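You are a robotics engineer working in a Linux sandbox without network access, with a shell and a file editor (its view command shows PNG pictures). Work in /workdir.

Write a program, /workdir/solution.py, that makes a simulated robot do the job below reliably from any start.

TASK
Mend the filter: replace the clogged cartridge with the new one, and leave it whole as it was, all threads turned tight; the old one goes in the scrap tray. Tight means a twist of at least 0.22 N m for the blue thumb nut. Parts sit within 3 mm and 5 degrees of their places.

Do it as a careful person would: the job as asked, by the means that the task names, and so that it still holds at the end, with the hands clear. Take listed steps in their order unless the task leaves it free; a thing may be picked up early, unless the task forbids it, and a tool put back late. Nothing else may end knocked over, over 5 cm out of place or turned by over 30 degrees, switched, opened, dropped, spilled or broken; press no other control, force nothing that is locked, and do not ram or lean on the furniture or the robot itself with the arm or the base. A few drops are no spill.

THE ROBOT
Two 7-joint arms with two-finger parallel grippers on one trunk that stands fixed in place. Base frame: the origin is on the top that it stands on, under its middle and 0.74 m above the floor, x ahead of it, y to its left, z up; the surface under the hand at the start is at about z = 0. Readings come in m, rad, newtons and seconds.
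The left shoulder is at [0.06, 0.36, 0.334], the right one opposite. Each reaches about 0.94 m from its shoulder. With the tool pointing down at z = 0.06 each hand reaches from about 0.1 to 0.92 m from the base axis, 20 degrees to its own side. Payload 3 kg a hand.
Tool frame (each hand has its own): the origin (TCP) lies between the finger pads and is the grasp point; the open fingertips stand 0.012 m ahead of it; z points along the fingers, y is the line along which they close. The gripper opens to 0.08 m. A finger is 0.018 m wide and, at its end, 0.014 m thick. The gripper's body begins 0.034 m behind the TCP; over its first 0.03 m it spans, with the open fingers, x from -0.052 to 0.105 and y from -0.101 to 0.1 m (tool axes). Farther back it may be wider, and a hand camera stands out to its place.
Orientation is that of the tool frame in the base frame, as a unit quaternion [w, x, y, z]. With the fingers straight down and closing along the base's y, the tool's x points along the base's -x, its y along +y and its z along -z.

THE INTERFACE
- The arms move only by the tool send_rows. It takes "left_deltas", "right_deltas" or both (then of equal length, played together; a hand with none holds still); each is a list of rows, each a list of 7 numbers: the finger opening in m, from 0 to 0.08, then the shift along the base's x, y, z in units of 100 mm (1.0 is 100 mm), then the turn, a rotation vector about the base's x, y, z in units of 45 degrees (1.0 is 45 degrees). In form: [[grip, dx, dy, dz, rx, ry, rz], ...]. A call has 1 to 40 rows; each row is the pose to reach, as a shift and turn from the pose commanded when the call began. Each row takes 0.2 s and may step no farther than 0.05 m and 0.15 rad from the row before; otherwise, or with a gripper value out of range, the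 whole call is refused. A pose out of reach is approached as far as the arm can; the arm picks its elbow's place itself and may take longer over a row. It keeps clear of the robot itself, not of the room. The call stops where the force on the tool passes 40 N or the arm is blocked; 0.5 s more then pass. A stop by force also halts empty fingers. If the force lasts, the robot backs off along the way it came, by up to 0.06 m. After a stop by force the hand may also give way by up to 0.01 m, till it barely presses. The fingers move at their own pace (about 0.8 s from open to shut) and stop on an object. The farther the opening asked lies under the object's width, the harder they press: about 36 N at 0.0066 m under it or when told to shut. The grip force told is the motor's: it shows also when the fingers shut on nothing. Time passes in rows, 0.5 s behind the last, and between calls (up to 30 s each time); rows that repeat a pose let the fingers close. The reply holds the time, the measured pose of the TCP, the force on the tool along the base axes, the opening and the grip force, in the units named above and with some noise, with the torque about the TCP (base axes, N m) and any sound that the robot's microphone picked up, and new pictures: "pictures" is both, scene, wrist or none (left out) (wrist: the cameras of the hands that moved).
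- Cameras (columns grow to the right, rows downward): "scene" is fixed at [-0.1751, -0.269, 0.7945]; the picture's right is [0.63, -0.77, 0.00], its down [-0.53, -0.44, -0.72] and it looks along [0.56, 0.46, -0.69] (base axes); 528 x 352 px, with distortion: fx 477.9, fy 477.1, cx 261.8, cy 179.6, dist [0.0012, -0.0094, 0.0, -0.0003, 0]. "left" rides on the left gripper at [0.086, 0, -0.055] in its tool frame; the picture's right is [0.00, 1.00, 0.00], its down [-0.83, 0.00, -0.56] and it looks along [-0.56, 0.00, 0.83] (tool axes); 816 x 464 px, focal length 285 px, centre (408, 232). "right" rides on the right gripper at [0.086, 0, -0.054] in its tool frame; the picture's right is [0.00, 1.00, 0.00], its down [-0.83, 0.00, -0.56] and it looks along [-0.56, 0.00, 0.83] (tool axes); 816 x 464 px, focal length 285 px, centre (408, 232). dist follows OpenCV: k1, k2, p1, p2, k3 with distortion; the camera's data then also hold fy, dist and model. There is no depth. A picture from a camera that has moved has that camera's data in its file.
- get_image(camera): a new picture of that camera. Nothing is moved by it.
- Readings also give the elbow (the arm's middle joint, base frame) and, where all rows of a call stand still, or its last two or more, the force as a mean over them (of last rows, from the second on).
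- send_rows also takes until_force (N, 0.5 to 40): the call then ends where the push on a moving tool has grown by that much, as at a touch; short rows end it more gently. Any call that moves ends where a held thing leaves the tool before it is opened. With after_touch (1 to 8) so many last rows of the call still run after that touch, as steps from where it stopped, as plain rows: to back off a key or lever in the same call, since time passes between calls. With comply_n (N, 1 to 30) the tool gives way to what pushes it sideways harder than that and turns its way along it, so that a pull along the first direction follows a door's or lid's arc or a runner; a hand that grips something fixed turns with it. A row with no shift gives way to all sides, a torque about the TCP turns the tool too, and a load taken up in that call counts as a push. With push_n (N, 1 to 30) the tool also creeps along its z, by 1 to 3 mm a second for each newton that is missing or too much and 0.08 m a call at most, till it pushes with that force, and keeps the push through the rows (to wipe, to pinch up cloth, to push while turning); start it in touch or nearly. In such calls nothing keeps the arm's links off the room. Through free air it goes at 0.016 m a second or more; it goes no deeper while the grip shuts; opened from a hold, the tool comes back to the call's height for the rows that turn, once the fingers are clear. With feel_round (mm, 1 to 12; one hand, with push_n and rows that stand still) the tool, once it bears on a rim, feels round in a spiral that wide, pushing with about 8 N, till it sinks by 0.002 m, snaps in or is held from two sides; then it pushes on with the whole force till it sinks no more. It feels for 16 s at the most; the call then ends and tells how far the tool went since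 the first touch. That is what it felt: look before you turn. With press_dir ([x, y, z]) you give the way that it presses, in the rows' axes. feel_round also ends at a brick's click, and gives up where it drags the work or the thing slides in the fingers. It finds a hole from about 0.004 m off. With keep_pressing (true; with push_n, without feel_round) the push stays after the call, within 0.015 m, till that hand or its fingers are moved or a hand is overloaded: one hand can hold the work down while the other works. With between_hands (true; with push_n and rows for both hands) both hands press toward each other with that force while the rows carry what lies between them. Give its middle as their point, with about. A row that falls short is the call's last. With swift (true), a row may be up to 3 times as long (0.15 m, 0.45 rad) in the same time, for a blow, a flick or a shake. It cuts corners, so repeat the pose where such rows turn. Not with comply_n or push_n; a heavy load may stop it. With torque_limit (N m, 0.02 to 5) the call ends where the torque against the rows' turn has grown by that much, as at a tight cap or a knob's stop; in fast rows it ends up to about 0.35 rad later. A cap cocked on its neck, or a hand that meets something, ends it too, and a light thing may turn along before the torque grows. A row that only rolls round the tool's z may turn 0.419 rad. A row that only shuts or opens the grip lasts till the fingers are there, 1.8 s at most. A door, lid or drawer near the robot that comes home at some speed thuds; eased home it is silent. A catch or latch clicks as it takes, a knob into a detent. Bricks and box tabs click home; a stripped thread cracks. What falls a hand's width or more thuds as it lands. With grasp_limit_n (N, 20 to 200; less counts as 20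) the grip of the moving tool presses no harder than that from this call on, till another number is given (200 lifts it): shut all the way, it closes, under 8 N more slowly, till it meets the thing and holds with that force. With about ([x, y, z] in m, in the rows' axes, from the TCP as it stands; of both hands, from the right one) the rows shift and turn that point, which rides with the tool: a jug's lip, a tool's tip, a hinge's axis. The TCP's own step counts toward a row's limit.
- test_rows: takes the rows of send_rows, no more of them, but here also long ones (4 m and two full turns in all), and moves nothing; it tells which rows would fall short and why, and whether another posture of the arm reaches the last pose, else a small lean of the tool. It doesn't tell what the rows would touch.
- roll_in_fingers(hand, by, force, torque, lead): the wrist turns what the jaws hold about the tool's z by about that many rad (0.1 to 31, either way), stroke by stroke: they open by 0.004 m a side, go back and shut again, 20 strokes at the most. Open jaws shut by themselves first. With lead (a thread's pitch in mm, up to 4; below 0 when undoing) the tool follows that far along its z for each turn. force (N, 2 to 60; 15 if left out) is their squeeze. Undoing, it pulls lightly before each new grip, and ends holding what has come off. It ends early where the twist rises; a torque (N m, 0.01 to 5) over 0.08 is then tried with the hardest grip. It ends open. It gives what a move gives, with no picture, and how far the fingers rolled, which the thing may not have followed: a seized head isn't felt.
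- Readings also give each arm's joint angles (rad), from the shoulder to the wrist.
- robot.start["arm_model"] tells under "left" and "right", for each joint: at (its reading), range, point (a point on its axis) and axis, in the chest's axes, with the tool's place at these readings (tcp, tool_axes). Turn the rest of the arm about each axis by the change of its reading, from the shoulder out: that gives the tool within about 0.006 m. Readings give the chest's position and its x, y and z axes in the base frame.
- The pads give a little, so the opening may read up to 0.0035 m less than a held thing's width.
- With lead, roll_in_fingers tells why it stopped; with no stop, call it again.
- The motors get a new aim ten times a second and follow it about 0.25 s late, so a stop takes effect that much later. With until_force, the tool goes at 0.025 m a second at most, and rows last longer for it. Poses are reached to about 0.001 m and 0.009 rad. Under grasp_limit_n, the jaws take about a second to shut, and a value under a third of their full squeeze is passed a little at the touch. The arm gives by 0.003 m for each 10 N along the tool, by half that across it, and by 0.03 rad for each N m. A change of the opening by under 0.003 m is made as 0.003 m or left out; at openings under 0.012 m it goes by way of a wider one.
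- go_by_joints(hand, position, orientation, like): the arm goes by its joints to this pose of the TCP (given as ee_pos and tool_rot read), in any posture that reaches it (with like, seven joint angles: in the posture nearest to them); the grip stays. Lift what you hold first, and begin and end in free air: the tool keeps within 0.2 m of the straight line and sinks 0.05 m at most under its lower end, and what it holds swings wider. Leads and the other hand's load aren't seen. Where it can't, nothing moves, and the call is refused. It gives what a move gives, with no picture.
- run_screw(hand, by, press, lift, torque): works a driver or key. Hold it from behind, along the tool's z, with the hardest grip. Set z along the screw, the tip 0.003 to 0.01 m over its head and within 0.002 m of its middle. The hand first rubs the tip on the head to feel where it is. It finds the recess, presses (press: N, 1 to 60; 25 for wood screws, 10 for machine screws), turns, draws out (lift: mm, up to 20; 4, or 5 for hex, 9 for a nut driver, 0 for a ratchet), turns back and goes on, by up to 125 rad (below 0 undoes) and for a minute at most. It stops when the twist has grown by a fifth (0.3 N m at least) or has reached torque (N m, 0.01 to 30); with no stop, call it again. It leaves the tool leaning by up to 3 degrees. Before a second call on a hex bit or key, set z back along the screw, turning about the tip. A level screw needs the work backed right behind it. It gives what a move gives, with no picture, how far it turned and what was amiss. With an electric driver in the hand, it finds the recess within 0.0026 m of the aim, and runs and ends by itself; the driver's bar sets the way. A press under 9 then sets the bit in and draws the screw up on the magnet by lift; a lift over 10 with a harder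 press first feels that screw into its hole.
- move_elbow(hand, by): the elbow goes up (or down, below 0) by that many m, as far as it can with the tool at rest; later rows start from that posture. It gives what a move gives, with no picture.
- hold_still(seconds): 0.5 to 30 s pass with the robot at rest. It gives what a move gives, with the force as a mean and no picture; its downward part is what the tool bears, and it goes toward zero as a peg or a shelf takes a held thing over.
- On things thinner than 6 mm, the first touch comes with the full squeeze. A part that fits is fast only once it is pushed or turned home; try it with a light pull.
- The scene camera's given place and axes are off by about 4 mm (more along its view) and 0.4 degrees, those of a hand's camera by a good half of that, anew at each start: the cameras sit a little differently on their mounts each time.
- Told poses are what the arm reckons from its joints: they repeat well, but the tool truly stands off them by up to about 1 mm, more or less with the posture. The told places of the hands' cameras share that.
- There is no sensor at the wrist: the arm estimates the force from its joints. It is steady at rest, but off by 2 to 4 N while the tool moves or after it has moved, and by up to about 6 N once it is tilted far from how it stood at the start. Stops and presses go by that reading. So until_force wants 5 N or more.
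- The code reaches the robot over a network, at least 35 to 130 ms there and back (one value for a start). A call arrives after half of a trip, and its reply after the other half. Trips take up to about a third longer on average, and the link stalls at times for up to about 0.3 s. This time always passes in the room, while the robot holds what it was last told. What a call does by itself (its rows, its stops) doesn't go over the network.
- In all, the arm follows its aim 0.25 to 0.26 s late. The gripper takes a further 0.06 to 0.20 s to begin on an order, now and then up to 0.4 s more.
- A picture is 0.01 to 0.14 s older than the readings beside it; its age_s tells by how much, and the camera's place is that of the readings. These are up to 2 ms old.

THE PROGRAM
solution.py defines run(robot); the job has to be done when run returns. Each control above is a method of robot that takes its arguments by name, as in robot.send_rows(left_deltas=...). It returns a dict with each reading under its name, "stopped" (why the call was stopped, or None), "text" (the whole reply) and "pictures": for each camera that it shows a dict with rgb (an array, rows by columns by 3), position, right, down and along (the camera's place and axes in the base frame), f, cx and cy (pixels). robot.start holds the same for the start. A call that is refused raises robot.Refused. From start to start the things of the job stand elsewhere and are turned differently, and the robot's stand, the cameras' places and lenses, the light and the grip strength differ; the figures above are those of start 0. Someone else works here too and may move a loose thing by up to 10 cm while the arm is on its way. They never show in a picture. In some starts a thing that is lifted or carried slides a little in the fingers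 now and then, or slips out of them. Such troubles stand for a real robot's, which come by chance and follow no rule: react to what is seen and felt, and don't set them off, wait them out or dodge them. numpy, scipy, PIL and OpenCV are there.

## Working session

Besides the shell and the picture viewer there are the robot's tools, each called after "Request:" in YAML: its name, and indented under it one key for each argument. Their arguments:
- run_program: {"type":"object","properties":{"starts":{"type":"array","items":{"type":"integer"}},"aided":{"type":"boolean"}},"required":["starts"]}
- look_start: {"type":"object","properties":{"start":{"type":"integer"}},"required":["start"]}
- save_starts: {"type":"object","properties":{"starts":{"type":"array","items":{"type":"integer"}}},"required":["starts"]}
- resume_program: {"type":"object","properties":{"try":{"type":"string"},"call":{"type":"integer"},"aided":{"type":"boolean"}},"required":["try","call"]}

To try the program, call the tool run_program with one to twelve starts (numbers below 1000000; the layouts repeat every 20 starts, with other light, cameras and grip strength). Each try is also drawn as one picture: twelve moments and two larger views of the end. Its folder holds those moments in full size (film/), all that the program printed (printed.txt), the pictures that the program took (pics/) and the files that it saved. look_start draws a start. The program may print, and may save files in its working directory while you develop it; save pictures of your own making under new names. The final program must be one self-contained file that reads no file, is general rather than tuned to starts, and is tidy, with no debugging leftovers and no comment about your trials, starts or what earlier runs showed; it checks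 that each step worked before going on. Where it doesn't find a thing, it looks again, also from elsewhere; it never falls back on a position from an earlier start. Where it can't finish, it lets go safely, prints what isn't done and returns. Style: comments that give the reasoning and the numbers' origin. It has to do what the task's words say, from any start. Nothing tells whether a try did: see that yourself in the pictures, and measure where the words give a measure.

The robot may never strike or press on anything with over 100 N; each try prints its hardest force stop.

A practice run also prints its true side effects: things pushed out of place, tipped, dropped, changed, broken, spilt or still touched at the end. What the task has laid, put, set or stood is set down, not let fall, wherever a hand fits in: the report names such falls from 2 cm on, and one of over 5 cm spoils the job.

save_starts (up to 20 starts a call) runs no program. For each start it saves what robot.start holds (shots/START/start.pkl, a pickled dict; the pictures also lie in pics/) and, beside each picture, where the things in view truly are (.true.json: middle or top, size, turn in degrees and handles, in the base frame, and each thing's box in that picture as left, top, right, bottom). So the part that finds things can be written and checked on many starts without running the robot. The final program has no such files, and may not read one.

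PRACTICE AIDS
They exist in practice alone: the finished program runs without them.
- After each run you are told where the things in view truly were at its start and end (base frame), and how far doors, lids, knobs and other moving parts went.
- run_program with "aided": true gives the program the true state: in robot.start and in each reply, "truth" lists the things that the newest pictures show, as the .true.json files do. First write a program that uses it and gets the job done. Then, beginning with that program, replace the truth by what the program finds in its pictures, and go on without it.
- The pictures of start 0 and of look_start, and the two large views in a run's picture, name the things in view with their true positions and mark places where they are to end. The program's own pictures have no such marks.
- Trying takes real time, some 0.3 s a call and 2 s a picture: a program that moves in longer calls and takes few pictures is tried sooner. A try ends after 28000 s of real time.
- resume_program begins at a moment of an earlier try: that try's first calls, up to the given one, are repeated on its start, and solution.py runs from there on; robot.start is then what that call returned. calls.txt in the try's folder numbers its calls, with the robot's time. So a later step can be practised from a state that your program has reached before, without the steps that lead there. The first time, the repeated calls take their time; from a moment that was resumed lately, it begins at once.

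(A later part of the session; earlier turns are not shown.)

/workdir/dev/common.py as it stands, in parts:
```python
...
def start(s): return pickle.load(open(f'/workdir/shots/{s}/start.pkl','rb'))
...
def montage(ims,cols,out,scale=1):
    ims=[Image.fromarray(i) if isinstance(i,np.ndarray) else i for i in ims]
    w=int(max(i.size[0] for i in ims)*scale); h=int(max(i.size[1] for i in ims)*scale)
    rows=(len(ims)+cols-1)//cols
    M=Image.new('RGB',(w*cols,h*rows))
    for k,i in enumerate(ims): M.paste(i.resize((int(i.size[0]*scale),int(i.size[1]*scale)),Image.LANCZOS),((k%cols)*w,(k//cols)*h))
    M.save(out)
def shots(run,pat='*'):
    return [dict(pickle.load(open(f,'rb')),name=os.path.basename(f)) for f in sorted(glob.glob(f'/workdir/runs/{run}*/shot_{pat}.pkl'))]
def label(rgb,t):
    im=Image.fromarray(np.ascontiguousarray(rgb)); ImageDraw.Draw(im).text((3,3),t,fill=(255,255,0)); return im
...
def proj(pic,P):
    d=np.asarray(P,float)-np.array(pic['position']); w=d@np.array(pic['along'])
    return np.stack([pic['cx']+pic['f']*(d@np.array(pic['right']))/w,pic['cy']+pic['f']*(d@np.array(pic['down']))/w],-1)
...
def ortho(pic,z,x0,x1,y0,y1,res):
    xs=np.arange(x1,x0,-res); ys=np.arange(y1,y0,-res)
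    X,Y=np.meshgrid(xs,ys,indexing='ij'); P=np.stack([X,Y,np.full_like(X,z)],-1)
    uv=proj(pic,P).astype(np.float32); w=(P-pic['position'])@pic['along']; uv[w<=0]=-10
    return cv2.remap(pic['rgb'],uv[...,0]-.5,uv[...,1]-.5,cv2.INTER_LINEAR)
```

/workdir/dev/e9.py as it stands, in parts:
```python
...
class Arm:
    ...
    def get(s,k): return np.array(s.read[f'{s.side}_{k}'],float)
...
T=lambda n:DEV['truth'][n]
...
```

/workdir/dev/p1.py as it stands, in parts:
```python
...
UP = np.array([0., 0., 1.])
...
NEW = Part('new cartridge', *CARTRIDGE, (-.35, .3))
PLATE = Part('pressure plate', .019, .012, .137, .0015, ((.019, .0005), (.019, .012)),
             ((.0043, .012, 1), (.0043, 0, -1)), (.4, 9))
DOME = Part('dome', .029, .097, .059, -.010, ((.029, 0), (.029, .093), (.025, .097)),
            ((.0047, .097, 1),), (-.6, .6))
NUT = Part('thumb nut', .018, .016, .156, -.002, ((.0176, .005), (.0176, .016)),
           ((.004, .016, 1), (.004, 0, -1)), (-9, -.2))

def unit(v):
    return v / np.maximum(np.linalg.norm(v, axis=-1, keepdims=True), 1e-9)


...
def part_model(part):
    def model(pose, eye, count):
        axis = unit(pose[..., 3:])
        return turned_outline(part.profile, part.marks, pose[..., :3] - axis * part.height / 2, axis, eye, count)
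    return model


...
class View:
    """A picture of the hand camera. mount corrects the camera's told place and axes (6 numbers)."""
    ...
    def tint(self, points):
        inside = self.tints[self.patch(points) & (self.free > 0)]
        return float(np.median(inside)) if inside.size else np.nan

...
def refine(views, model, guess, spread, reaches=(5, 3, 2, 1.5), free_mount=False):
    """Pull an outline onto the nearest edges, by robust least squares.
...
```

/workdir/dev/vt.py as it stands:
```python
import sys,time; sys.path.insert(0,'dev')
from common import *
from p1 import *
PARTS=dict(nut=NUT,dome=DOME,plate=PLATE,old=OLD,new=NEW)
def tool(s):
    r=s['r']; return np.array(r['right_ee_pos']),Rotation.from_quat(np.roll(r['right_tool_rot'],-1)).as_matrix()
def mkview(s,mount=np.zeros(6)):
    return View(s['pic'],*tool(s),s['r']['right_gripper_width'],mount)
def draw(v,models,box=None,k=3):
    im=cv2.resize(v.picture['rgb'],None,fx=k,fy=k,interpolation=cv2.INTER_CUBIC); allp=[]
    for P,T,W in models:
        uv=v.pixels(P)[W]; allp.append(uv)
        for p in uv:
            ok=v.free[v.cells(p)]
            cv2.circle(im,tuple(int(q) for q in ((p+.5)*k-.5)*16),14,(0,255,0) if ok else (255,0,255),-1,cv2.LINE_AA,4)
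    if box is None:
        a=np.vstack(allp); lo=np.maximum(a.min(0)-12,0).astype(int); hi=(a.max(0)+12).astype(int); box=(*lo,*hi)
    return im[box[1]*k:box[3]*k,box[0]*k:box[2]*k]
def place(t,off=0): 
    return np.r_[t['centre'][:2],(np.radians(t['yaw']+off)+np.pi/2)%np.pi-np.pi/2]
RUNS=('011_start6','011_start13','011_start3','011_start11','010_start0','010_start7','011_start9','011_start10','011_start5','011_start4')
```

```bash
cd /workdir; python - <<'E'
s=open('dev/p1.py').read()
s=s.replace("((.019, .0005), (.019, .012))","((.0189, .0006), (.0189, .012))").replace("((.0043, .012, 1), (.0043, 0, -1))","((.0042, .012, 1), (.0042, 0, -1))")
s=s.replace("((.029, 0), (.029, .093), (.025, .097))","((.0292, 0), (.0292, .093), (.0254, .097))").replace("((.0176, .005), (.0176, .016))","((.0174, .0052), (.0174, .016))").replace("((.004, .016, 1), (.004, 0, -1))","((.0041, .016, 1), (.0041, 0, -1))")
open('dev/p1.py','w').write(s)
E
cat > dev/v9.py <<'E'
from vt import *
import pickle
C=pickle.load(open('dev/cal.pkl','rb')); O={}
def inhand(s,n,x,h0,sp):
    part=PARTS[n]; v=mkview(s,x[3:]); p,R=tool(s); pm=part_model(part)
    m=lambda h,eye,c:pm(np.concatenate([p+h[...,:3]@R.T,h[...,3:]@R.T],-1),eye,c)
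    return refine([v],m,h0,sp)
for run in RUNS:
    x=C[run]; S=shots(run)
    for i,s in enumerate(S):
        if not s['name'].endswith('_grip.pkl'): continue
        n=s['name'][9:-9]; part=PARTS[n]; p,R=tool(s); up=R.T@UP; h0=np.r_[-(part.height/2+part.grip)*up,up]; sp=(.003,.0005,.002,.05,.003,.003)
        g,qg=inhand(s,n,x,h0,sp); tg=(np.array(s['truth'][n]['centre'])-p)@R
        for u in S[i+1:i+3]:
            if not u['name'].endswith(('lifted.pkl','carried.pkl','held.pkl')): continue
            h,q=inhand(u,n,x,g,sp); p2,R2=tool(u); th=(np.array(u['truth'][n]['centre'])-p2)@R2
            d=(h-g)[:3]*1000; dt=(th-tg)*1000; da=np.degrees(unit(h[3:])[0]-unit(g[3:])[0])
            O.setdefault(n,[]).append([*(d-dt)[[0,2]],da,q])
            if np.abs(np.r_[d,dt]).max()>1.3 or abs(da)>1.3: print(run,u['name'],'fit',np.round(d,1),'true',np.round(dt,1),'da %.1f'%da,'true tilt',s['truth'][n]['tilt'],u['truth'][n]['tilt'],'q %.2f %.2f'%(qg,q))
for n,o in O.items(): print(n,len(o),np.round(np.median(o,0),2),np.round(np.median(np.abs(o),0)*1.5,2))
E
python dev/v9.py
```

```text
011_start6 shot_014_dome_lifted.pkl fit [-0.2 -0.1  0.1] true [0.3 0.3 0.7] da -1.5 true tilt 0 0 q 0.40 0.44
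011_start6 shot_020_plate_carried.pkl fit [-1.3  0.1  0.9] true [-0.3 -0.6  0.2] da 0.4 true tilt 0 0 q 0.68 0.70
011_start6 shot_025_old_carried.pkl fit [-2.1  0.3  1.1] true [ 0.7 -0.7 -0. ] da 0.7 true tilt 0 0 q 0.59 0.58
011_start6 shot_032_new_held.pkl fit [-2.   0.7  2.6] true [ 0.1  0.3 -0.4] da -1.0 true tilt 1 1 q 0.34 0.41
011_start6 shot_046_dome_held.pkl fit [ 0.   0.4 -1.3] true [-0.9 -0.1  0.2] da -0.5 true tilt 0 0 q 0.36 0.41
011_start13 shot_024_old_lifted.pkl fit [-1.3 -0.1  0.8] true [ 0.3 -0.  -0.1] da 0.4 true tilt 0 0 q 0.53 0.56
011_start13 shot_025_old_carried.pkl fit [-2.  -0.3  1.1] true [-0.1 -0.7 -0.1] da 0.6 true tilt 0 0 q 0.53 0.60
011_start13 shot_056_nut_held.pkl fit [0.6 0.9 1. ] true [ 0.2  1.9 -0.5] da -0.3 true tilt 0 0 q 0.81 0.72
011_start3 shot_053_nut_held.pkl fit [-1.1 -1.3 -0.4] true [-0.1 -0.6 -0.3] da -0.9 true tilt 0 0 q 0.74 0.63
011_start11 shot_015_dome_carried.pkl fit [ 0.2  0.1 -1.6] true [-0.5  0.1  0.8] da 0.1 true tilt 0 0 q 0.34 0.59
011_start11 shot_019_plate_lifted.pkl fit [-3.6  0.4  2. ] true [0.8 0.3 0.4] da -2.0 true tilt 0 0 q 0.39 0.78
011_start11 shot_020_plate_carried.pkl fit [-2.4  1.   0.9] true [ 0.6  0.  -0.1] da -3.5 true tilt 0 0 q 0.39 0.70
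011_start11 shot_041_plate_held.pkl fit [-1.7  0.9  0.6] true [ 0.2 -0.   0.3] da 0.1 true tilt 0 0 q 0.75 0.81
011_start11 shot_048_dome_held.pkl fit [-1.  -0.1  0.4] true [ 0.1 -1.2  0.8] da -1.8 true tilt 0 0 q 0.39 0.38
011_start11 shot_055_nut_held.pkl fit [1.4 0.6 0.8] true [-0.5 -0.4  0.2] da -1.3 true tilt 0 0 q 0.80 0.74
010_start0 shot_053_nut_held.pkl fit [ 0.  -1.3  0.4] true [-0.9 -0.1  0.4] da -1.5 true tilt 0 0 q 0.71 0.70
010_start7 shot_020_plate_carried.pkl fit [-1.7 -0.8  0.2] true [-0.3 -0.2 -0.2] da -0.1 true tilt 0 0 q 0.70 0.81
010_start7 shot_039_plate_held.pkl fit [ 0.8  0.7 -0.1] true [ 0.1 -0.3 -0.3] da -1.5 true tilt 0 0 q 0.81 0.75
010_start7 shot_053_nut_held.pkl fit [-2.1 -0.6  1.5] true [-0.2 -0.7 -0.1] da -4.0 true tilt 0 0 q 0.36 0.74
011_start9 shot_020_plate_carried.pkl fit [-1.8  0.4  0.4] true [0.3 1.  0.2] da 0.1 true tilt 0 0 q 0.68 0.72
011_start9 shot_024_old_lifted.pkl fit [-1.6 -0.1  0.5] true [ 0.2  0.2 -0.2] da 0.8 true tilt 0 0 q 0.62 0.66
011_start9 shot_025_old_carried.pkl fit [-1.6 -0.3  1.7] true [0.3 0.6 1.2] da 0.8 true tilt 0 0 q 0.62 0.65
011_start10 shot_014_dome_lifted.pkl fit [-2.6 -0.8  0.2] true [ 0.6 -0.3 -0.1] da -0.2 true tilt 0 0 q 0.27 0.45
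011_start10 shot_015_dome_carried.pkl fit [-2.2 -0.8  0.2] true [0.6 0.1 0.3] da 0.6 true tilt 0 0 q 0.27 0.45
011_start5 shot_019_plate_lifted.pkl fit [-1.3 -0.2  0.9] true [ 0.4 -0.8 -0.1] da 0.6 true tilt 0 0 q 0.65 0.79
011_start5 shot_025_old_carried.pkl fit [-1.5 -0.   0.6] true [-0.2 -0.   0.3] da 0.5 true tilt 0 0 q 0.64 0.65
011_start5 shot_039_plate_held.pkl fit [-3.  -1.1  1.2] true [0.1 0.3 0.1] da 1.1 true tilt 0 0 q 0.80 0.74
011_start5 shot_053_nut_held.pkl fit [0.2 1.3 0.2] true [ 0.3 -0.1 -0.1] da -1.1 true tilt 0 0 q 0.70 0.60
011_start4 shot_014_dome_lifted.pkl fit [-2.1 -0.7  0.1] true [0.9 0.7 0.4] da 0.3 true tilt 0 0 q 0.30 0.48
011_start4 shot_015_dome_carried.pkl fit [-2.5 -0.7  0.5] true [ 0.6 -0.3  0.5] da 0.5 true tilt 0 0 q 0.30 0.54
011_start4 shot_019_plate_lifted.pkl fit [-1.4  0.1  0. ] true [-0.6 -0.5  0. ] da 0.4 true tilt 0 0 q 0.71 0.81
011_start4 shot_020_plate_carried.pkl fit [-1.6  0.1  0.4] true [-0.2 -0.6  0. ] da 0.6 true tilt 0 0 q 0.71 0.75
dome 27 [-0.12 -0.56 -0.18  0.45] [0.81 0.84 0.32 0.68]
plate 28 [-0.95  0.59  0.24  0.75] [1.42 0.89 0.66 1.13]
old 20 [-1.28  0.6   0.52  0.65] [1.92 0.9  0.78 0.97]
new 9 [ 0.39 -0.   -0.15  0.66] [0.67 0.6  0.29 1.  ]
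nut 7 [ 0.36  0.65 -1.08  0.71] [1.57 0.97 1.63 1.07]
```

```bash
cd /workdir; cat > dev/v9.py <<'E'
from vt import *
import pickle
C=pickle.load(open('dev/cal.pkl','rb'))
for extra,sp in ((None,(.003,.0005,.003,.05,.003,.003)),(.004,(.003,.0005,.003,.05,.003,.003)),(.008,(.003,.0005,.003,.05,.003,.003)),(.004,(.003,.0005,.0003,.05,.003,.003))):
  O={}
  for run in RUNS:
    x=C[run]
    for s in shots(run,'*_held')+shots(run,'*_lifted')+shots(run,'*_carried'):
        n=s['name'][9:].split('_')[0]; part=PARTS[n]; p,R=tool(s); up=R.T@UP; h0=np.r_[-(part.height/2+part.grip)*up,up]; T=s['truth']
        if T[n]['tilt']>.5 or np.linalg.norm(T[n]['centre']-p)>.06 or (run=='011_start5' and n=='nut'): continue
        v=View(s['pic'],p,R,s['r']['right_gripper_width'] if extra is None else 2*part.radius+extra,x[3:]); pm=part_model(part)
        m=lambda h,eye,c:pm(np.concatenate([p+h[...,:3]@R.T,h[...,3:]@R.T],-1),eye,c)
        h,q=refine([v],m,h0,sp)
        c=np.array(T[n]['centre'])+np.r_[x[:2]-shots.h.setdefault(run,T['head']['centre'])[:2],0] if hasattr(shots,'h') else None
        if c is None: shots.h={r:shots(r,'003*')[0]['truth']['head']['centre'] for r in RUNS}; continue
        O.setdefault(n,[]).append([*((h[:3]-(c-p)@R)*1000),np.degrees(unit(h[3:])[0]-up[0]),q])
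  print(extra,sp)
  for n,o in O.items(): print('  ',n,len(o),np.round(np.mean(o,0),2),np.round(np.std(o,0),2),'minq %.2f'%np.min(o,0)[-1])
E
python dev/v9.py
```

```text
None (0.003, 0.0005, 0.003, 0.05, 0.003, 0.003)
   dome 27 [-0.   -0.1  -0.23  0.15  0.43] [0.49 0.45 0.73 0.42 0.08] minq 0.25
   nut 24 [-0.6   0.02  0.05 -0.18  0.71] [0.59 0.52 0.38 0.5  0.05] minq 0.56
   plate 27 [-0.55  0.    0.18  0.26  0.74] [0.63 0.52 0.42 0.8  0.05] minq 0.65
   old 19 [-1.16 -0.13  0.44  0.75  0.59] [0.84 0.35 0.44 0.45 0.07] minq 0.41
   new 8 [ 0.14 -0.08 -0.22  0.27  0.66] [0.47 0.37 0.44 0.22 0.05] minq 0.55
0.004 (0.003, 0.0005, 0.003, 0.05, 0.003, 0.003)
   plate 28 [-0.54  0.01  0.17  0.25  0.69] [0.54 0.51 0.34 0.75 0.05] minq 0.60
   dome 27 [-0.12 -0.12 -0.23  0.14  0.42] [0.68 0.49 0.72 0.41 0.08] minq 0.24
   nut 24 [-0.27  0.01 -0.17 -0.46  0.63] [0.62 0.51 0.38 0.39 0.04] minq 0.56
   old 19 [-1.03 -0.12  0.37  0.74  0.58] [0.74 0.36 0.41 0.44 0.08] minq 0.40
   new 8 [ 0.12 -0.08 -0.2   0.27  0.65] [0.52 0.38 0.44 0.22 0.05] minq 0.53
0.008 (0.003, 0.0005, 0.003, 0.05, 0.003, 0.003)
   plate 28 [-0.51  0.01  0.14  0.21  0.67] [0.55 0.52 0.35 0.77 0.06] minq 0.54
   dome 27 [-0.1  -0.13 -0.25  0.15  0.43] [0.68 0.51 0.7  0.42 0.09] minq 0.24
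   nut 24 [-0.17  0.01 -0.24 -0.52  0.62] [0.66 0.51 0.39 0.43 0.04] minq 0.54
   old 19 [-0.96 -0.14  0.33  0.72  0.58] [0.77 0.37 0.42 0.43 0.08] minq 0.38
   new 8 [ 0.11 -0.08 -0.19  0.27  0.66] [0.53 0.38 0.44 0.22 0.05] minq 0.53
0.004 (0.003, 0.0005, 0.0003, 0.05, 0.003, 0.003)
   plate 28 [-0.48  0.01  0.11  0.15  0.68] [0.51 0.52 0.34 0.78 0.05] minq 0.57
   dome 27 [-0.2  -0.11 -0.14  0.04  0.4 ] [0.52 0.45 0.52 0.34 0.08] minq 0.23
   nut 24 [-0.98  0.02  0.29 -0.02  0.6 ] [0.7  0.5  0.44 0.7  0.05] minq 0.47
   old 19 [-0.57 -0.15  0.03  0.72  0.56] [0.75 0.44 0.5  0.39 0.08] minq 0.40
   new 8 [-0.16 -0.08  0.03  0.29  0.64] [0.58 0.38 0.51 0.27 0.06] minq 0.53
```

```bash
cd /workdir; cat > dev/v10.py <<'E'
from vt import *
ims=[]
for run,n in (('011_start9','new'),('011_start10','dome')):
    S=[s for s in shots(run) if s['truth'].get(n,{}).get('tilt',0)>60]
    print(run,[s['name'] for s in S],S[-1]['truth'][n])
    for s in S[-6:][:6]:
        uv=proj(s['pic'],s['truth'][n]['centre']).astype(int); a=np.pad(s['pic']['rgb'],((300,300),(300,300),(0,0)))
        u,v=np.clip(uv,0,[816,464])+300
        ims.append(label(cv2.resize(a[v-75:v+75,u-75:u+75],None,fx=2,fy=2,interpolation=cv2.INTER_CUBIC),s['name']))
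montage(ims,6,'dev/a.png')
E
python dev/v10.py
```

```text
011_start9 ['shot_032_trouble.pkl', 'shot_033_trouble.pkl', 'shot_034_trouble.pkl', 'shot_035_trouble.pkl', 'shot_036_trouble.pkl', 'shot_037_final.pkl'] {'name': 'new cartridge', 'centre': [0.407, -0.06, 0.03], 'size': [0.041, 0.041, 0.078], 'yaw': 0.0, 'tilt': 90, 'foot_top_z': [0.001, 0.058]}
011_start10 ['shot_048_trouble.pkl', 'shot_049_trouble.pkl', 'shot_050_trouble.pkl', 'shot_051_trouble.pkl', 'shot_052_trouble.pkl', 'shot_053_final.pkl'] {'name': 'filter dome', 'centre': [0.413, -0.086, 0.038], 'size': [0.058, 0.058, 0.097], 'yaw': -105.0, 'tilt': 90, 'foot_top_z': [0.005, 0.071]}
```

View /workdir/dev/a.png

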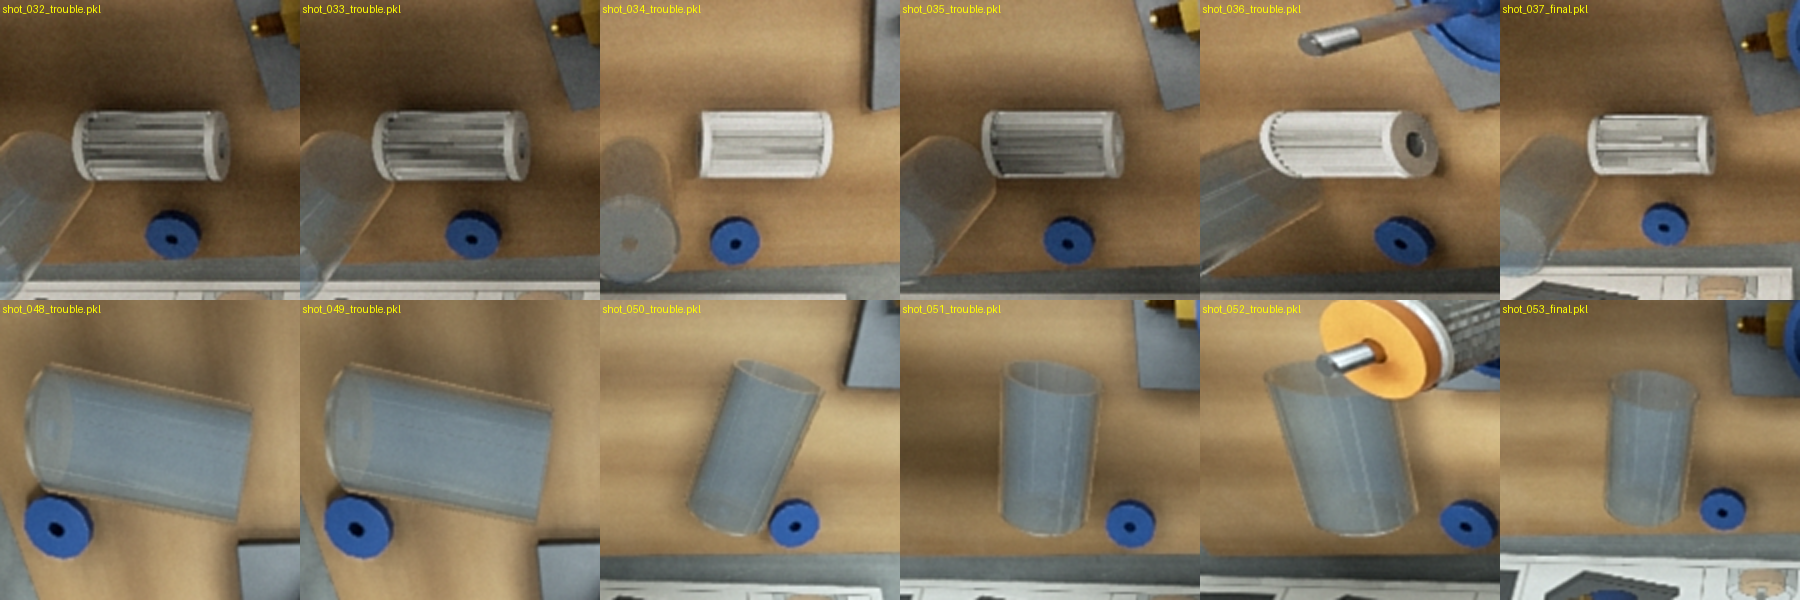

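```bash
cd /workdir; grep -h -i "test_rows" dev/e*.py dev/lib*.py | head -5; grep -h -i -E "fall short|would|commanded" runs/00[2-9]*/printed.txt | cut -c1-330 | awk '!s[substr($0,1,25)]++' | head -14; python -c "
import sys; sys.path.insert(0,'dev')
from common import *
s=start(0); m=s['arm_model']['right']; print(m if not isinstance(m,dict) else {k:v for k,v in m.items()})
"; grep -n -A14 "dome_held" runs/011_start5*/printed.txt | cut -c1-260
```

```text
stopped in row 8 (right hand): the arm was blocked (forearm on something outside); the commanded pose is now the measured one
go right [ 0.35 -0.33  0.4 ] err [ -6.  153.6   6.3] rot [0.23 0.23 0.23] F [-0.5 -2.4  2.5] w 0.0799 stop stopped in row 8 (right hand): the arm was blocked (forearm on something outside); the commanded pose is now the measured one t 3.0
go         t=1.2 real=1 p=[ 0.4318 -0.1492  0.3848] e=[-88.2   0.8  14.8] r=[ 0.1 -0.   0. ] F=[-0.9 -0.4  0.7] T=[0.06, -0.19, -0.07] w=0.0801 gf=0.1 q4=2.353 q7=0.574 the right wrist leant on something, up to 52 N hardest press of base, trunk or arm so far: 34 N stopped in row 4 (right hand): the arm was blocked (hand on somet
go         t=2.1 real=2 p=[ 0.4329 -0.1518  0.3837] e=[-87.1 208.2  13.7] r=[-0.3  0.1  0.5] F=[-0.6  0.5 -0.9] T=[0.01, -0.08, 0.01] w=0.0801 gf=0.1 q4=2.353 q7=0.565 the right wrist leant on something, up to 30 N hardest press of base, trunk or arm so far: 34 N stopped in row 2 (right hand): the arm was blocked (hand on someth
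touch      t=99.0 real=164 p=[ 0.2775 -0.0452  0.0227] e=[ 0.1 -0.   5.7] r=[-0.1 -0.   0.1] F=[ 0.5 -0.6  0.8] T=[0.02, 0.0, 0.01] w=0.035 gf=32.0 q4=2.714 q7=0.457 stopped in row 6 (right hand): the force on the tool changed by as much as was asked; the commanded pose now lies on the row's line, as far along as the tool got
touch      t=123.7 real=194 p=[ 0.4003 -0.0999  0.0959] e=[-0.1 -0.   5.9] r=[ 0.2 -0.1 -0.1] F=[-0.3 -0.2 -0.4] T=[0.15, -0.1, -0.16] w=0.0571 gf=31.6 q4=2.637 q7=0.735 stopped in row 6 (right hand): the force on the tool changed by as much as was asked; the commanded pose now lies on the row's line, as far along as the tool go
touch      t=143.0 real=216 p=[0.2613 0.1555 0.0227] e=[-0.1  0.1  6.2] r=[-0.2  0.2 -0. ] F=[0.9 0.7 0.8] T=[-0.06, 0.23, -0.07] w=0.0366 gf=31.8 q4=2.147 q7=1.85 stopped in row 6 (right hand): the force on the tool changed by as much as was asked; the commanded pose now lies on the row's line, as far along as the tool got
palm       t=154.1 real=226 p=[0.3995 0.0763 0.1395] e=[ 0.5  0.3 12.5] r=[ 0.3 -0.   0.1] F=[-0.5  1.3  0. ] T=[-0.17, -0.1, -0.09] w=0.0646 gf=0.1 q4=2.213 q7=1.044 stopped in row 6 (right hand): the force on the tool changed by as much as was asked; the commanded pose now lies on the row's line, as far along as the tool got
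touch      t=167.7 real=243 p=[0.3569 0.2799 0.0955] e=[-0.1 -0.1  6. ] r=[-0.   0.1  0. ] F=[ 1.4 -1.2  1.5] T=[0.1, 0.1, -0.06] w=0.0402 gf=31.8 q4=1.534 q7=1.325 stopped in row 6 (right hand): the force on the tool changed by as much as was asked; the commanded pose now lies on the row's line, as far along as the tool got
down[1.5 0. ] t=201.1 real=251 p=[0.4009 0.0759 0.1416] e=[ 0.4 -0.1  3.1] r=[-0.  -0.2 -0. ] F=[ 0.2 -0.1  0.8] T=[0.09, -0.02, -0.13] w=0.0394 gf=31.9 q4=2.208 q7=1.07 stopped in row 22 (right hand): the force on the tool changed by as much as was asked; the commanded pose now lies on the row's line, as far along as the tool g
down[ 0. -3.] t=210.2 real=263 p=[0.3987 0.0735 0.1552] e=[-0.3  0.5 16.7] r=[-0.   0.   0.1] F=[0.  0.5 1. ] T=[0.01, -0.01, 0.13] w=0.0394 gf=32.0 q4=2.217 q7=1.049 stopped in row 21 (right hand): the force on the tool changed by as much as was asked; the commanded pose now lies on the row's line, as far along as the tool got
down[4.5 0. ] t=219.1 real=277 p=[0.4035 0.0758 0.1548] e=[ 0.  -0.2 16.3] r=[ 0.  -0.  -0.1] F=[-0.1  0.7 -0.2] T=[-0.09, -0.06, 0.09] w=0.0392 gf=31.4 q4=2.201 q7=1.047 stopped in row 21 (right hand): the force on the tool changed by as much as was asked; the commanded pose now lies on the row's line, as far along as the tool 
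down[0. 0.] t=228.6 real=290 p=[0.3985 0.076  0.1411] e=[-0.5  0.   2.6] r=[-0.   0.   0.1] F=[ 1.1 -1.2  0.6] T=[0.2, 0.05, -0.07] w=0.039 gf=30.7 q4=2.213 q7=1.065 stopped in row 22 (right hand): the force on the tool changed by as much as was asked; the commanded pose now lies on the row's line, as far along as the tool got
enter      t=244.7 real=310 p=[0.4007 0.0764 0.1867] e=[ 0.7  0.4 11.7] r=[-0.  -0.1  0.2] F=[ 1.8 -0.4 -0.7] T=[-0.07, 0.21, 0.06] w=0.0366 gf=32.2 q4=2.196 q7=1.344 stopped in row 4 (right hand): the force on the tool changed by as much as was asked; the commanded pose now lies on the row's line, as far along as the tool got
{'at': [0.71332, -0.31835, 0.19059, 2.18323, 0.06178, 1.27217, 0.87633], 'range': [[-2.86234, 2.86234], [-1.72788, 1.72788], [-2.86234, 2.86234], [0.10472, 3.03687], [-2.86234, 2.86234], [-0.57596, 3.12414], [-3.64774, 2.07694]], 'point': [[0.06, -0.36, 0.0], [0.06, -0.36, 0.0], [-0.0148, -0.4247, 0.3002], [0.0331, -0.3626, 0.3255], [0.2796, -0.0587, 0.2911], [0.2796, -0.0587, 0.2911], [0.3359, 0.0089, 0.1841]], 'axis': [[0.0, 0.0, 1.0], [-0.6544, 0.7562, 0.0], [-0.2367, -0.2048, 0.9497], [-0.7786, 0.6248, -0.0593], [0.6117, 0.7343, -0.2945], [-0.7684, 0.64, -0.0003], [0.0001, -0.0005, -1.0]], 'slides': [False, False, False, False, False, False, False], 'tcp': [0.3359, 0.0088, 0.0841], 'tool_axes': [[-1.0, 0.0, -0.0001], [0.0, 1.0, -0.0005], [0.0001, -0.0005, -1.0]]}
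195:  #164 shot 46 dome_held
196-   INHAND dome [-1.1, -0.1, 37.9] tilt 0
197-  #165 t=227/339 r move<go<fit p=[371.3, 18.9, 265.4] F=[1.3, -0.7, 0.9] w=0.0575 q4=2.35 q7=0.70 el=[0.05, -0.28, 0.65] || dome=[0.372, 0.019, 0.227] tilt 0 yaw -132.0
198-  #166 t=232/347 r move<fit p=[371.6, 18.8, 151.7] F=[0.2, 0.5, 1.3] w=0.0575 q4=2.41 q7=1.19 el=[0.2, -0.32, 0.62] stopped in row 25 (right hand): the force on the tool changed by as much as was asked || dome=[0.372, 0.019, 0.114] tilt 1 yaw -132.0
199-   INHAND dome [-0.6, 0.2, 37.7] tilt 1
200-  #167 t=250/398 r fit p=[368.7, 17.8, 151.7] F=[3.6, 0.0, -0.4] w=0.0575 q4=2.42 q7=1.17 el=[0.2, -0.31, 0.63] the right tool went since the first touch: [-0.0033, -0.0008, 0.0] || head=[0.37, 0.018, 0.092] tilt 0 yaw -142.0 new=[0.37, 0.018, 0.098] tilt 
201-   INHAND dome [0.5, -0.0, 37.7] tilt 2
202-  #168 t=250/401 r move<fit p=[368.8, 18.3, 151.3] F=[2.4, 0.1, -0.1] w=0.0575 q4=2.42 q7=1.17 el=[0.2, -0.31, 0.63] stopped in row 2 (right hand): the force on the tool changed by as much as was asked
203-   INHAND dome [0.6, -0.4, 38.3] tilt 2
204-  #169 t=268/455 r fit p=[370.4, 17.3, 151.0] F=[0.3, 1.5, 2.5] w=0.0575 q4=2.42 q7=1.10 el=[0.2, -0.31, 0.63] the right tool went since the first touch: [0.0015, -0.0014, -0.0004] || head=[0.372, 0.018, 0.092] tilt 0 yaw -142.0 old=[0.368, 0.201, 0.052] t
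205-   INHAND dome [0.6, -0.6, 38.0] tilt 3
206-  #170 t=268/458 r move<fit p=[370.9, 17.0, 151.1] F=[0.9, 2.0, 1.7] w=0.0575 q4=2.42 q7=1.10 el=[0.2, -0.31, 0.63] stopped in row 2 (right hand): the force on the tool changed by as much as was asked || dome=[0.369, 0.017, 0.113] tilt 4 yaw -129.0
207-   INHAND dome [1.1, -0.2, 38.1] tilt 4
208-  #171 t=286/513 r fit p=[369.5, 15.0, 150.9] F=[6.8, 3.8, 5.1] w=0.0575 q4=2.44 q7=1.03 el=[0.19, -0.31, 0.63] the right tool went since the first touch: [-0.0012, -0.0022, 0.0] || head=[0.371, 0.016, 0.092] tilt 0 yaw -142.0 new=[0.37, 0.015, 0.098] tilt
209-   INHAND dome [0.6, 0.1, 37.9] tilt 2
```

```bash
cd /workdir; cat >> dev/p1.py <<'E'


def hull(part, pose, shrink=1.):
    """Points on a part's side and axis, 0.02 m apart at the most."""
    axis = unit(pose[3:])
    across = unit(np.cross(axis, UP if abs(axis[2]) < .9 else [1., 0, 0]))
    angle = np.arange(12)[:, None] * np.pi / 6
    ring = np.vstack([np.cos(angle) * across + np.sin(angle) * np.cross(axis, across), np.zeros(3)])
    along = np.linspace(-.5, .5, 2 + int(part.height / .02))[:, None, None] * part.height * axis
    return pose[:3] + shrink * (along + part.radius * ring).reshape(-1, 3)
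E
cat > dev/v11.py <<'E'
from vt import *
import pickle
C=pickle.load(open('dev/cal.pkl','rb')); O={}; rng=np.random.default_rng(0)
for run in RUNS:
    x=C[run]; S=shots(run); off=np.r_[x[:2]-S[2]['truth']['head']['centre'][:2],0]
    for s in S:
        tag=s['name'][9:-4]; n,_,kind=tag.partition('_')
        if kind not in('high','pre','at','left','on','done') or n not in PARTS: continue
        part=PARTS[n]; v=mkview(s,x[3:]); t=s['truth'][n]; p,R=tool(s)
        if t['tilt']>2: continue
        pose=np.r_[t['centre']+off,UP]; sp=(.003,.003,.001,.01,.01,.01); m=part_model(part)
        if np.hypot(*(pose-np.r_[p,0,0,0])[:2])>.012: continue
        f,q=refine([v],m,pose+np.r_[rng.normal(0,.001,2),0,0,0,0],sp)
        e=(f-pose)[:3]@R*1000
        fq=[]
        for k in range(4):
            a=rng.uniform(0,6.3); d=rng.uniform(.012,.06); g,qq=refine([v],m,pose+np.r_[d*np.cos(a),d*np.sin(a),0,0,0,0],sp)
            if np.linalg.norm((g-pose)[:3])>.004: fq.append(qq)
        O.setdefault((n,kind),[]).append([*e,q,v.tint(hull(part,f,.8)),max(fq,default=0)])
for k in sorted(O):
    o=np.array(O[k]); print(*k,len(o),'err',np.round(o[:,:3].mean(0),1),np.round(o[:,:3].std(0),1),'q',np.round(np.sort(o[:,3])[:3],2),'tint %.2f %.2f'%(o[:,4].min(),o[:,4].max()),'false',np.round(np.sort(o[:,5])[-2:],2))
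E
python dev/v11.py
```

```text
dome at 8 err [-0.3 -0.  -0. ] [0.3 0.5 0.3] q [0.24 0.3  0.31] tint -0.17 0.15 false [0.17 0.18]
dome done 7 err [-0.5 -0.2  0.3] [0.4 0.5 0.3] q [0.43 0.45 0.47] tint 0.00 0.19 false [0.2  0.23]
dome high 10 err [-0.3 -0.2  0.3] [0.4 0.5 0.3] q [0.53 0.56 0.57] tint -0.06 0.14 false [0.1 0.1]
dome left 10 err [-0.3 -0.   0. ] [0.5 0.5 0.2] q [0.47 0.48 0.48] tint -0.11 0.12 false [0.1  0.16]
dome on 10 err [-0.4 -0.1  0.2] [0.4 0.5 0.2] q [0.45 0.45 0.46] tint 0.05 0.25 false [0.12 0.22]
dome pre 9 err [-0.1 -0.5  0.2] [0.4 0.7 0.2] q [0.22 0.48 0.5 ] tint -0.16 0.12 false [0.13 0.21]
new at 10 err [-0.4 -0.1 -0.2] [0.5 0.6 0.4] q [0.5  0.55 0.58] tint 0.03 0.21 false [0.2  0.22]
new done 9 err [ 0.4  0.  -0.8] [0.6 0.5 0.6] q [0.72 0.72 0.74] tint -0.05 0.12 false [0.19 0.22]
new high 10 err [-0.1 -0.1 -0.2] [0.5 0.6 0.3] q [0.7  0.71 0.72] tint -0.04 0.10 false [0.15 0.17]
new pre 10 err [-0.  -0.1 -0.4] [0.5 0.5 0.4] q [0.64 0.68 0.69] tint 0.02 0.15 false [0.16 0.2 ]
nut at 17 err [ 0.1 -0.  -0.5] [0.8 0.4 0.5] q [0.59 0.6  0.64] tint -0.86 -0.29 false [0.15 0.21]
nut done 7 err [ 0.  -0.1  0.1] [0.5 0.6 0.2] q [0.62 0.66 0.7 ] tint -0.86 -0.54 false [0.17 0.19]
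nut high 7 err [ 0.  -0.1  0. ] [0.5 0.5 0.2] q [0.67 0.7  0.72] tint -0.99 -0.69 false [0.08 0.08]
nut left 10 err [ 0.4  0.1 -0.9] [0.4 0.5 0.4] q [0.74 0.76 0.77] tint -1.00 -0.64 false [0.11 0.11]
nut on 7 err [-0.6  0.2 -0.3] [0.5 0.6 0.4] q [0.16 0.66 0.67] tint -0.82 -0.41 false [0.09 0.12]
nut pre 7 err [ 0.6 -0.  -0.9] [0.6 0.5 0.3] q [0.76 0.78 0.79] tint -0.99 -0.63 false [0.14 0.14]
old left 10 err [-0.   0.1 -0.3] [0.6 0.5 0.5] q [0.6  0.66 0.67] tint 0.34 0.64 false [0.16 0.18]
old on 10 err [-0.3  0.   0.4] [0.6 0.2 0.3] q [0.53 0.58 0.59] tint 0.37 0.59 false [0.17 0.2 ]
plate at 8 err [ 0.3  0.  -0.5] [0.5 0.3 0.3] q [0.65 0.69 0.73] tint 0.89 1.14 false [0.11 0.14]
plate done 8 err [-0.3 -0.3  0.2] [0.4 0.5 0.2] q [0.61 0.62 0.62] tint 1.06 1.20 false [0.14 0.19]
plate high 11 err [-0.1 -0.2 -0.2] [0.4 0.4 0.3] q [0.88 0.89 0.89] tint 0.72 1.10 false [0.1  0.11]
plate left 10 err [ 0.4  0.  -0.6] [0.4 0.5 0.3] q [0.82 0.83 0.83] tint 0.83 1.19 false [0.09 0.11]
plate on 10 err [ 0.6 -0.2 -0.6] [0.4 0.5 0.2] q [0.66 0.71 0.71] tint 1.06 1.19 false [0.17 0.22]
plate pre 9 err [ 0.4 -0.2 -0.6] [0.4 0.3 0.4] q [0.81 0.82 0.83] tint 0.83 1.18 false [0.12 0.14]
```

```bash
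cd /workdir; python - <<'E'
import sys; sys.path.insert(0,'dev')
from vt import *
import pickle
C=pickle.load(open('dev/cal.pkl','rb')); ims=[]
for run in ('011_start6','010_start0','011_start13','011_start3'):
    s=shots(run,'001*')[0]; b=s['truth']['board']['centre']
    im=ortho(s['pic'],0,b[0]-.2,b[0]+.45,b[1]-.55,b[1]+.6,.0015).copy()
    for u in (.16,.25,.3,.35): r=int((.45-u)/.0015); im[r,::6]=(255,0,0)
    ims.append(label(im,f'{run} {b}'))
montage(ims,2,'dev/a.png')
E
```

```text
(no output)
```

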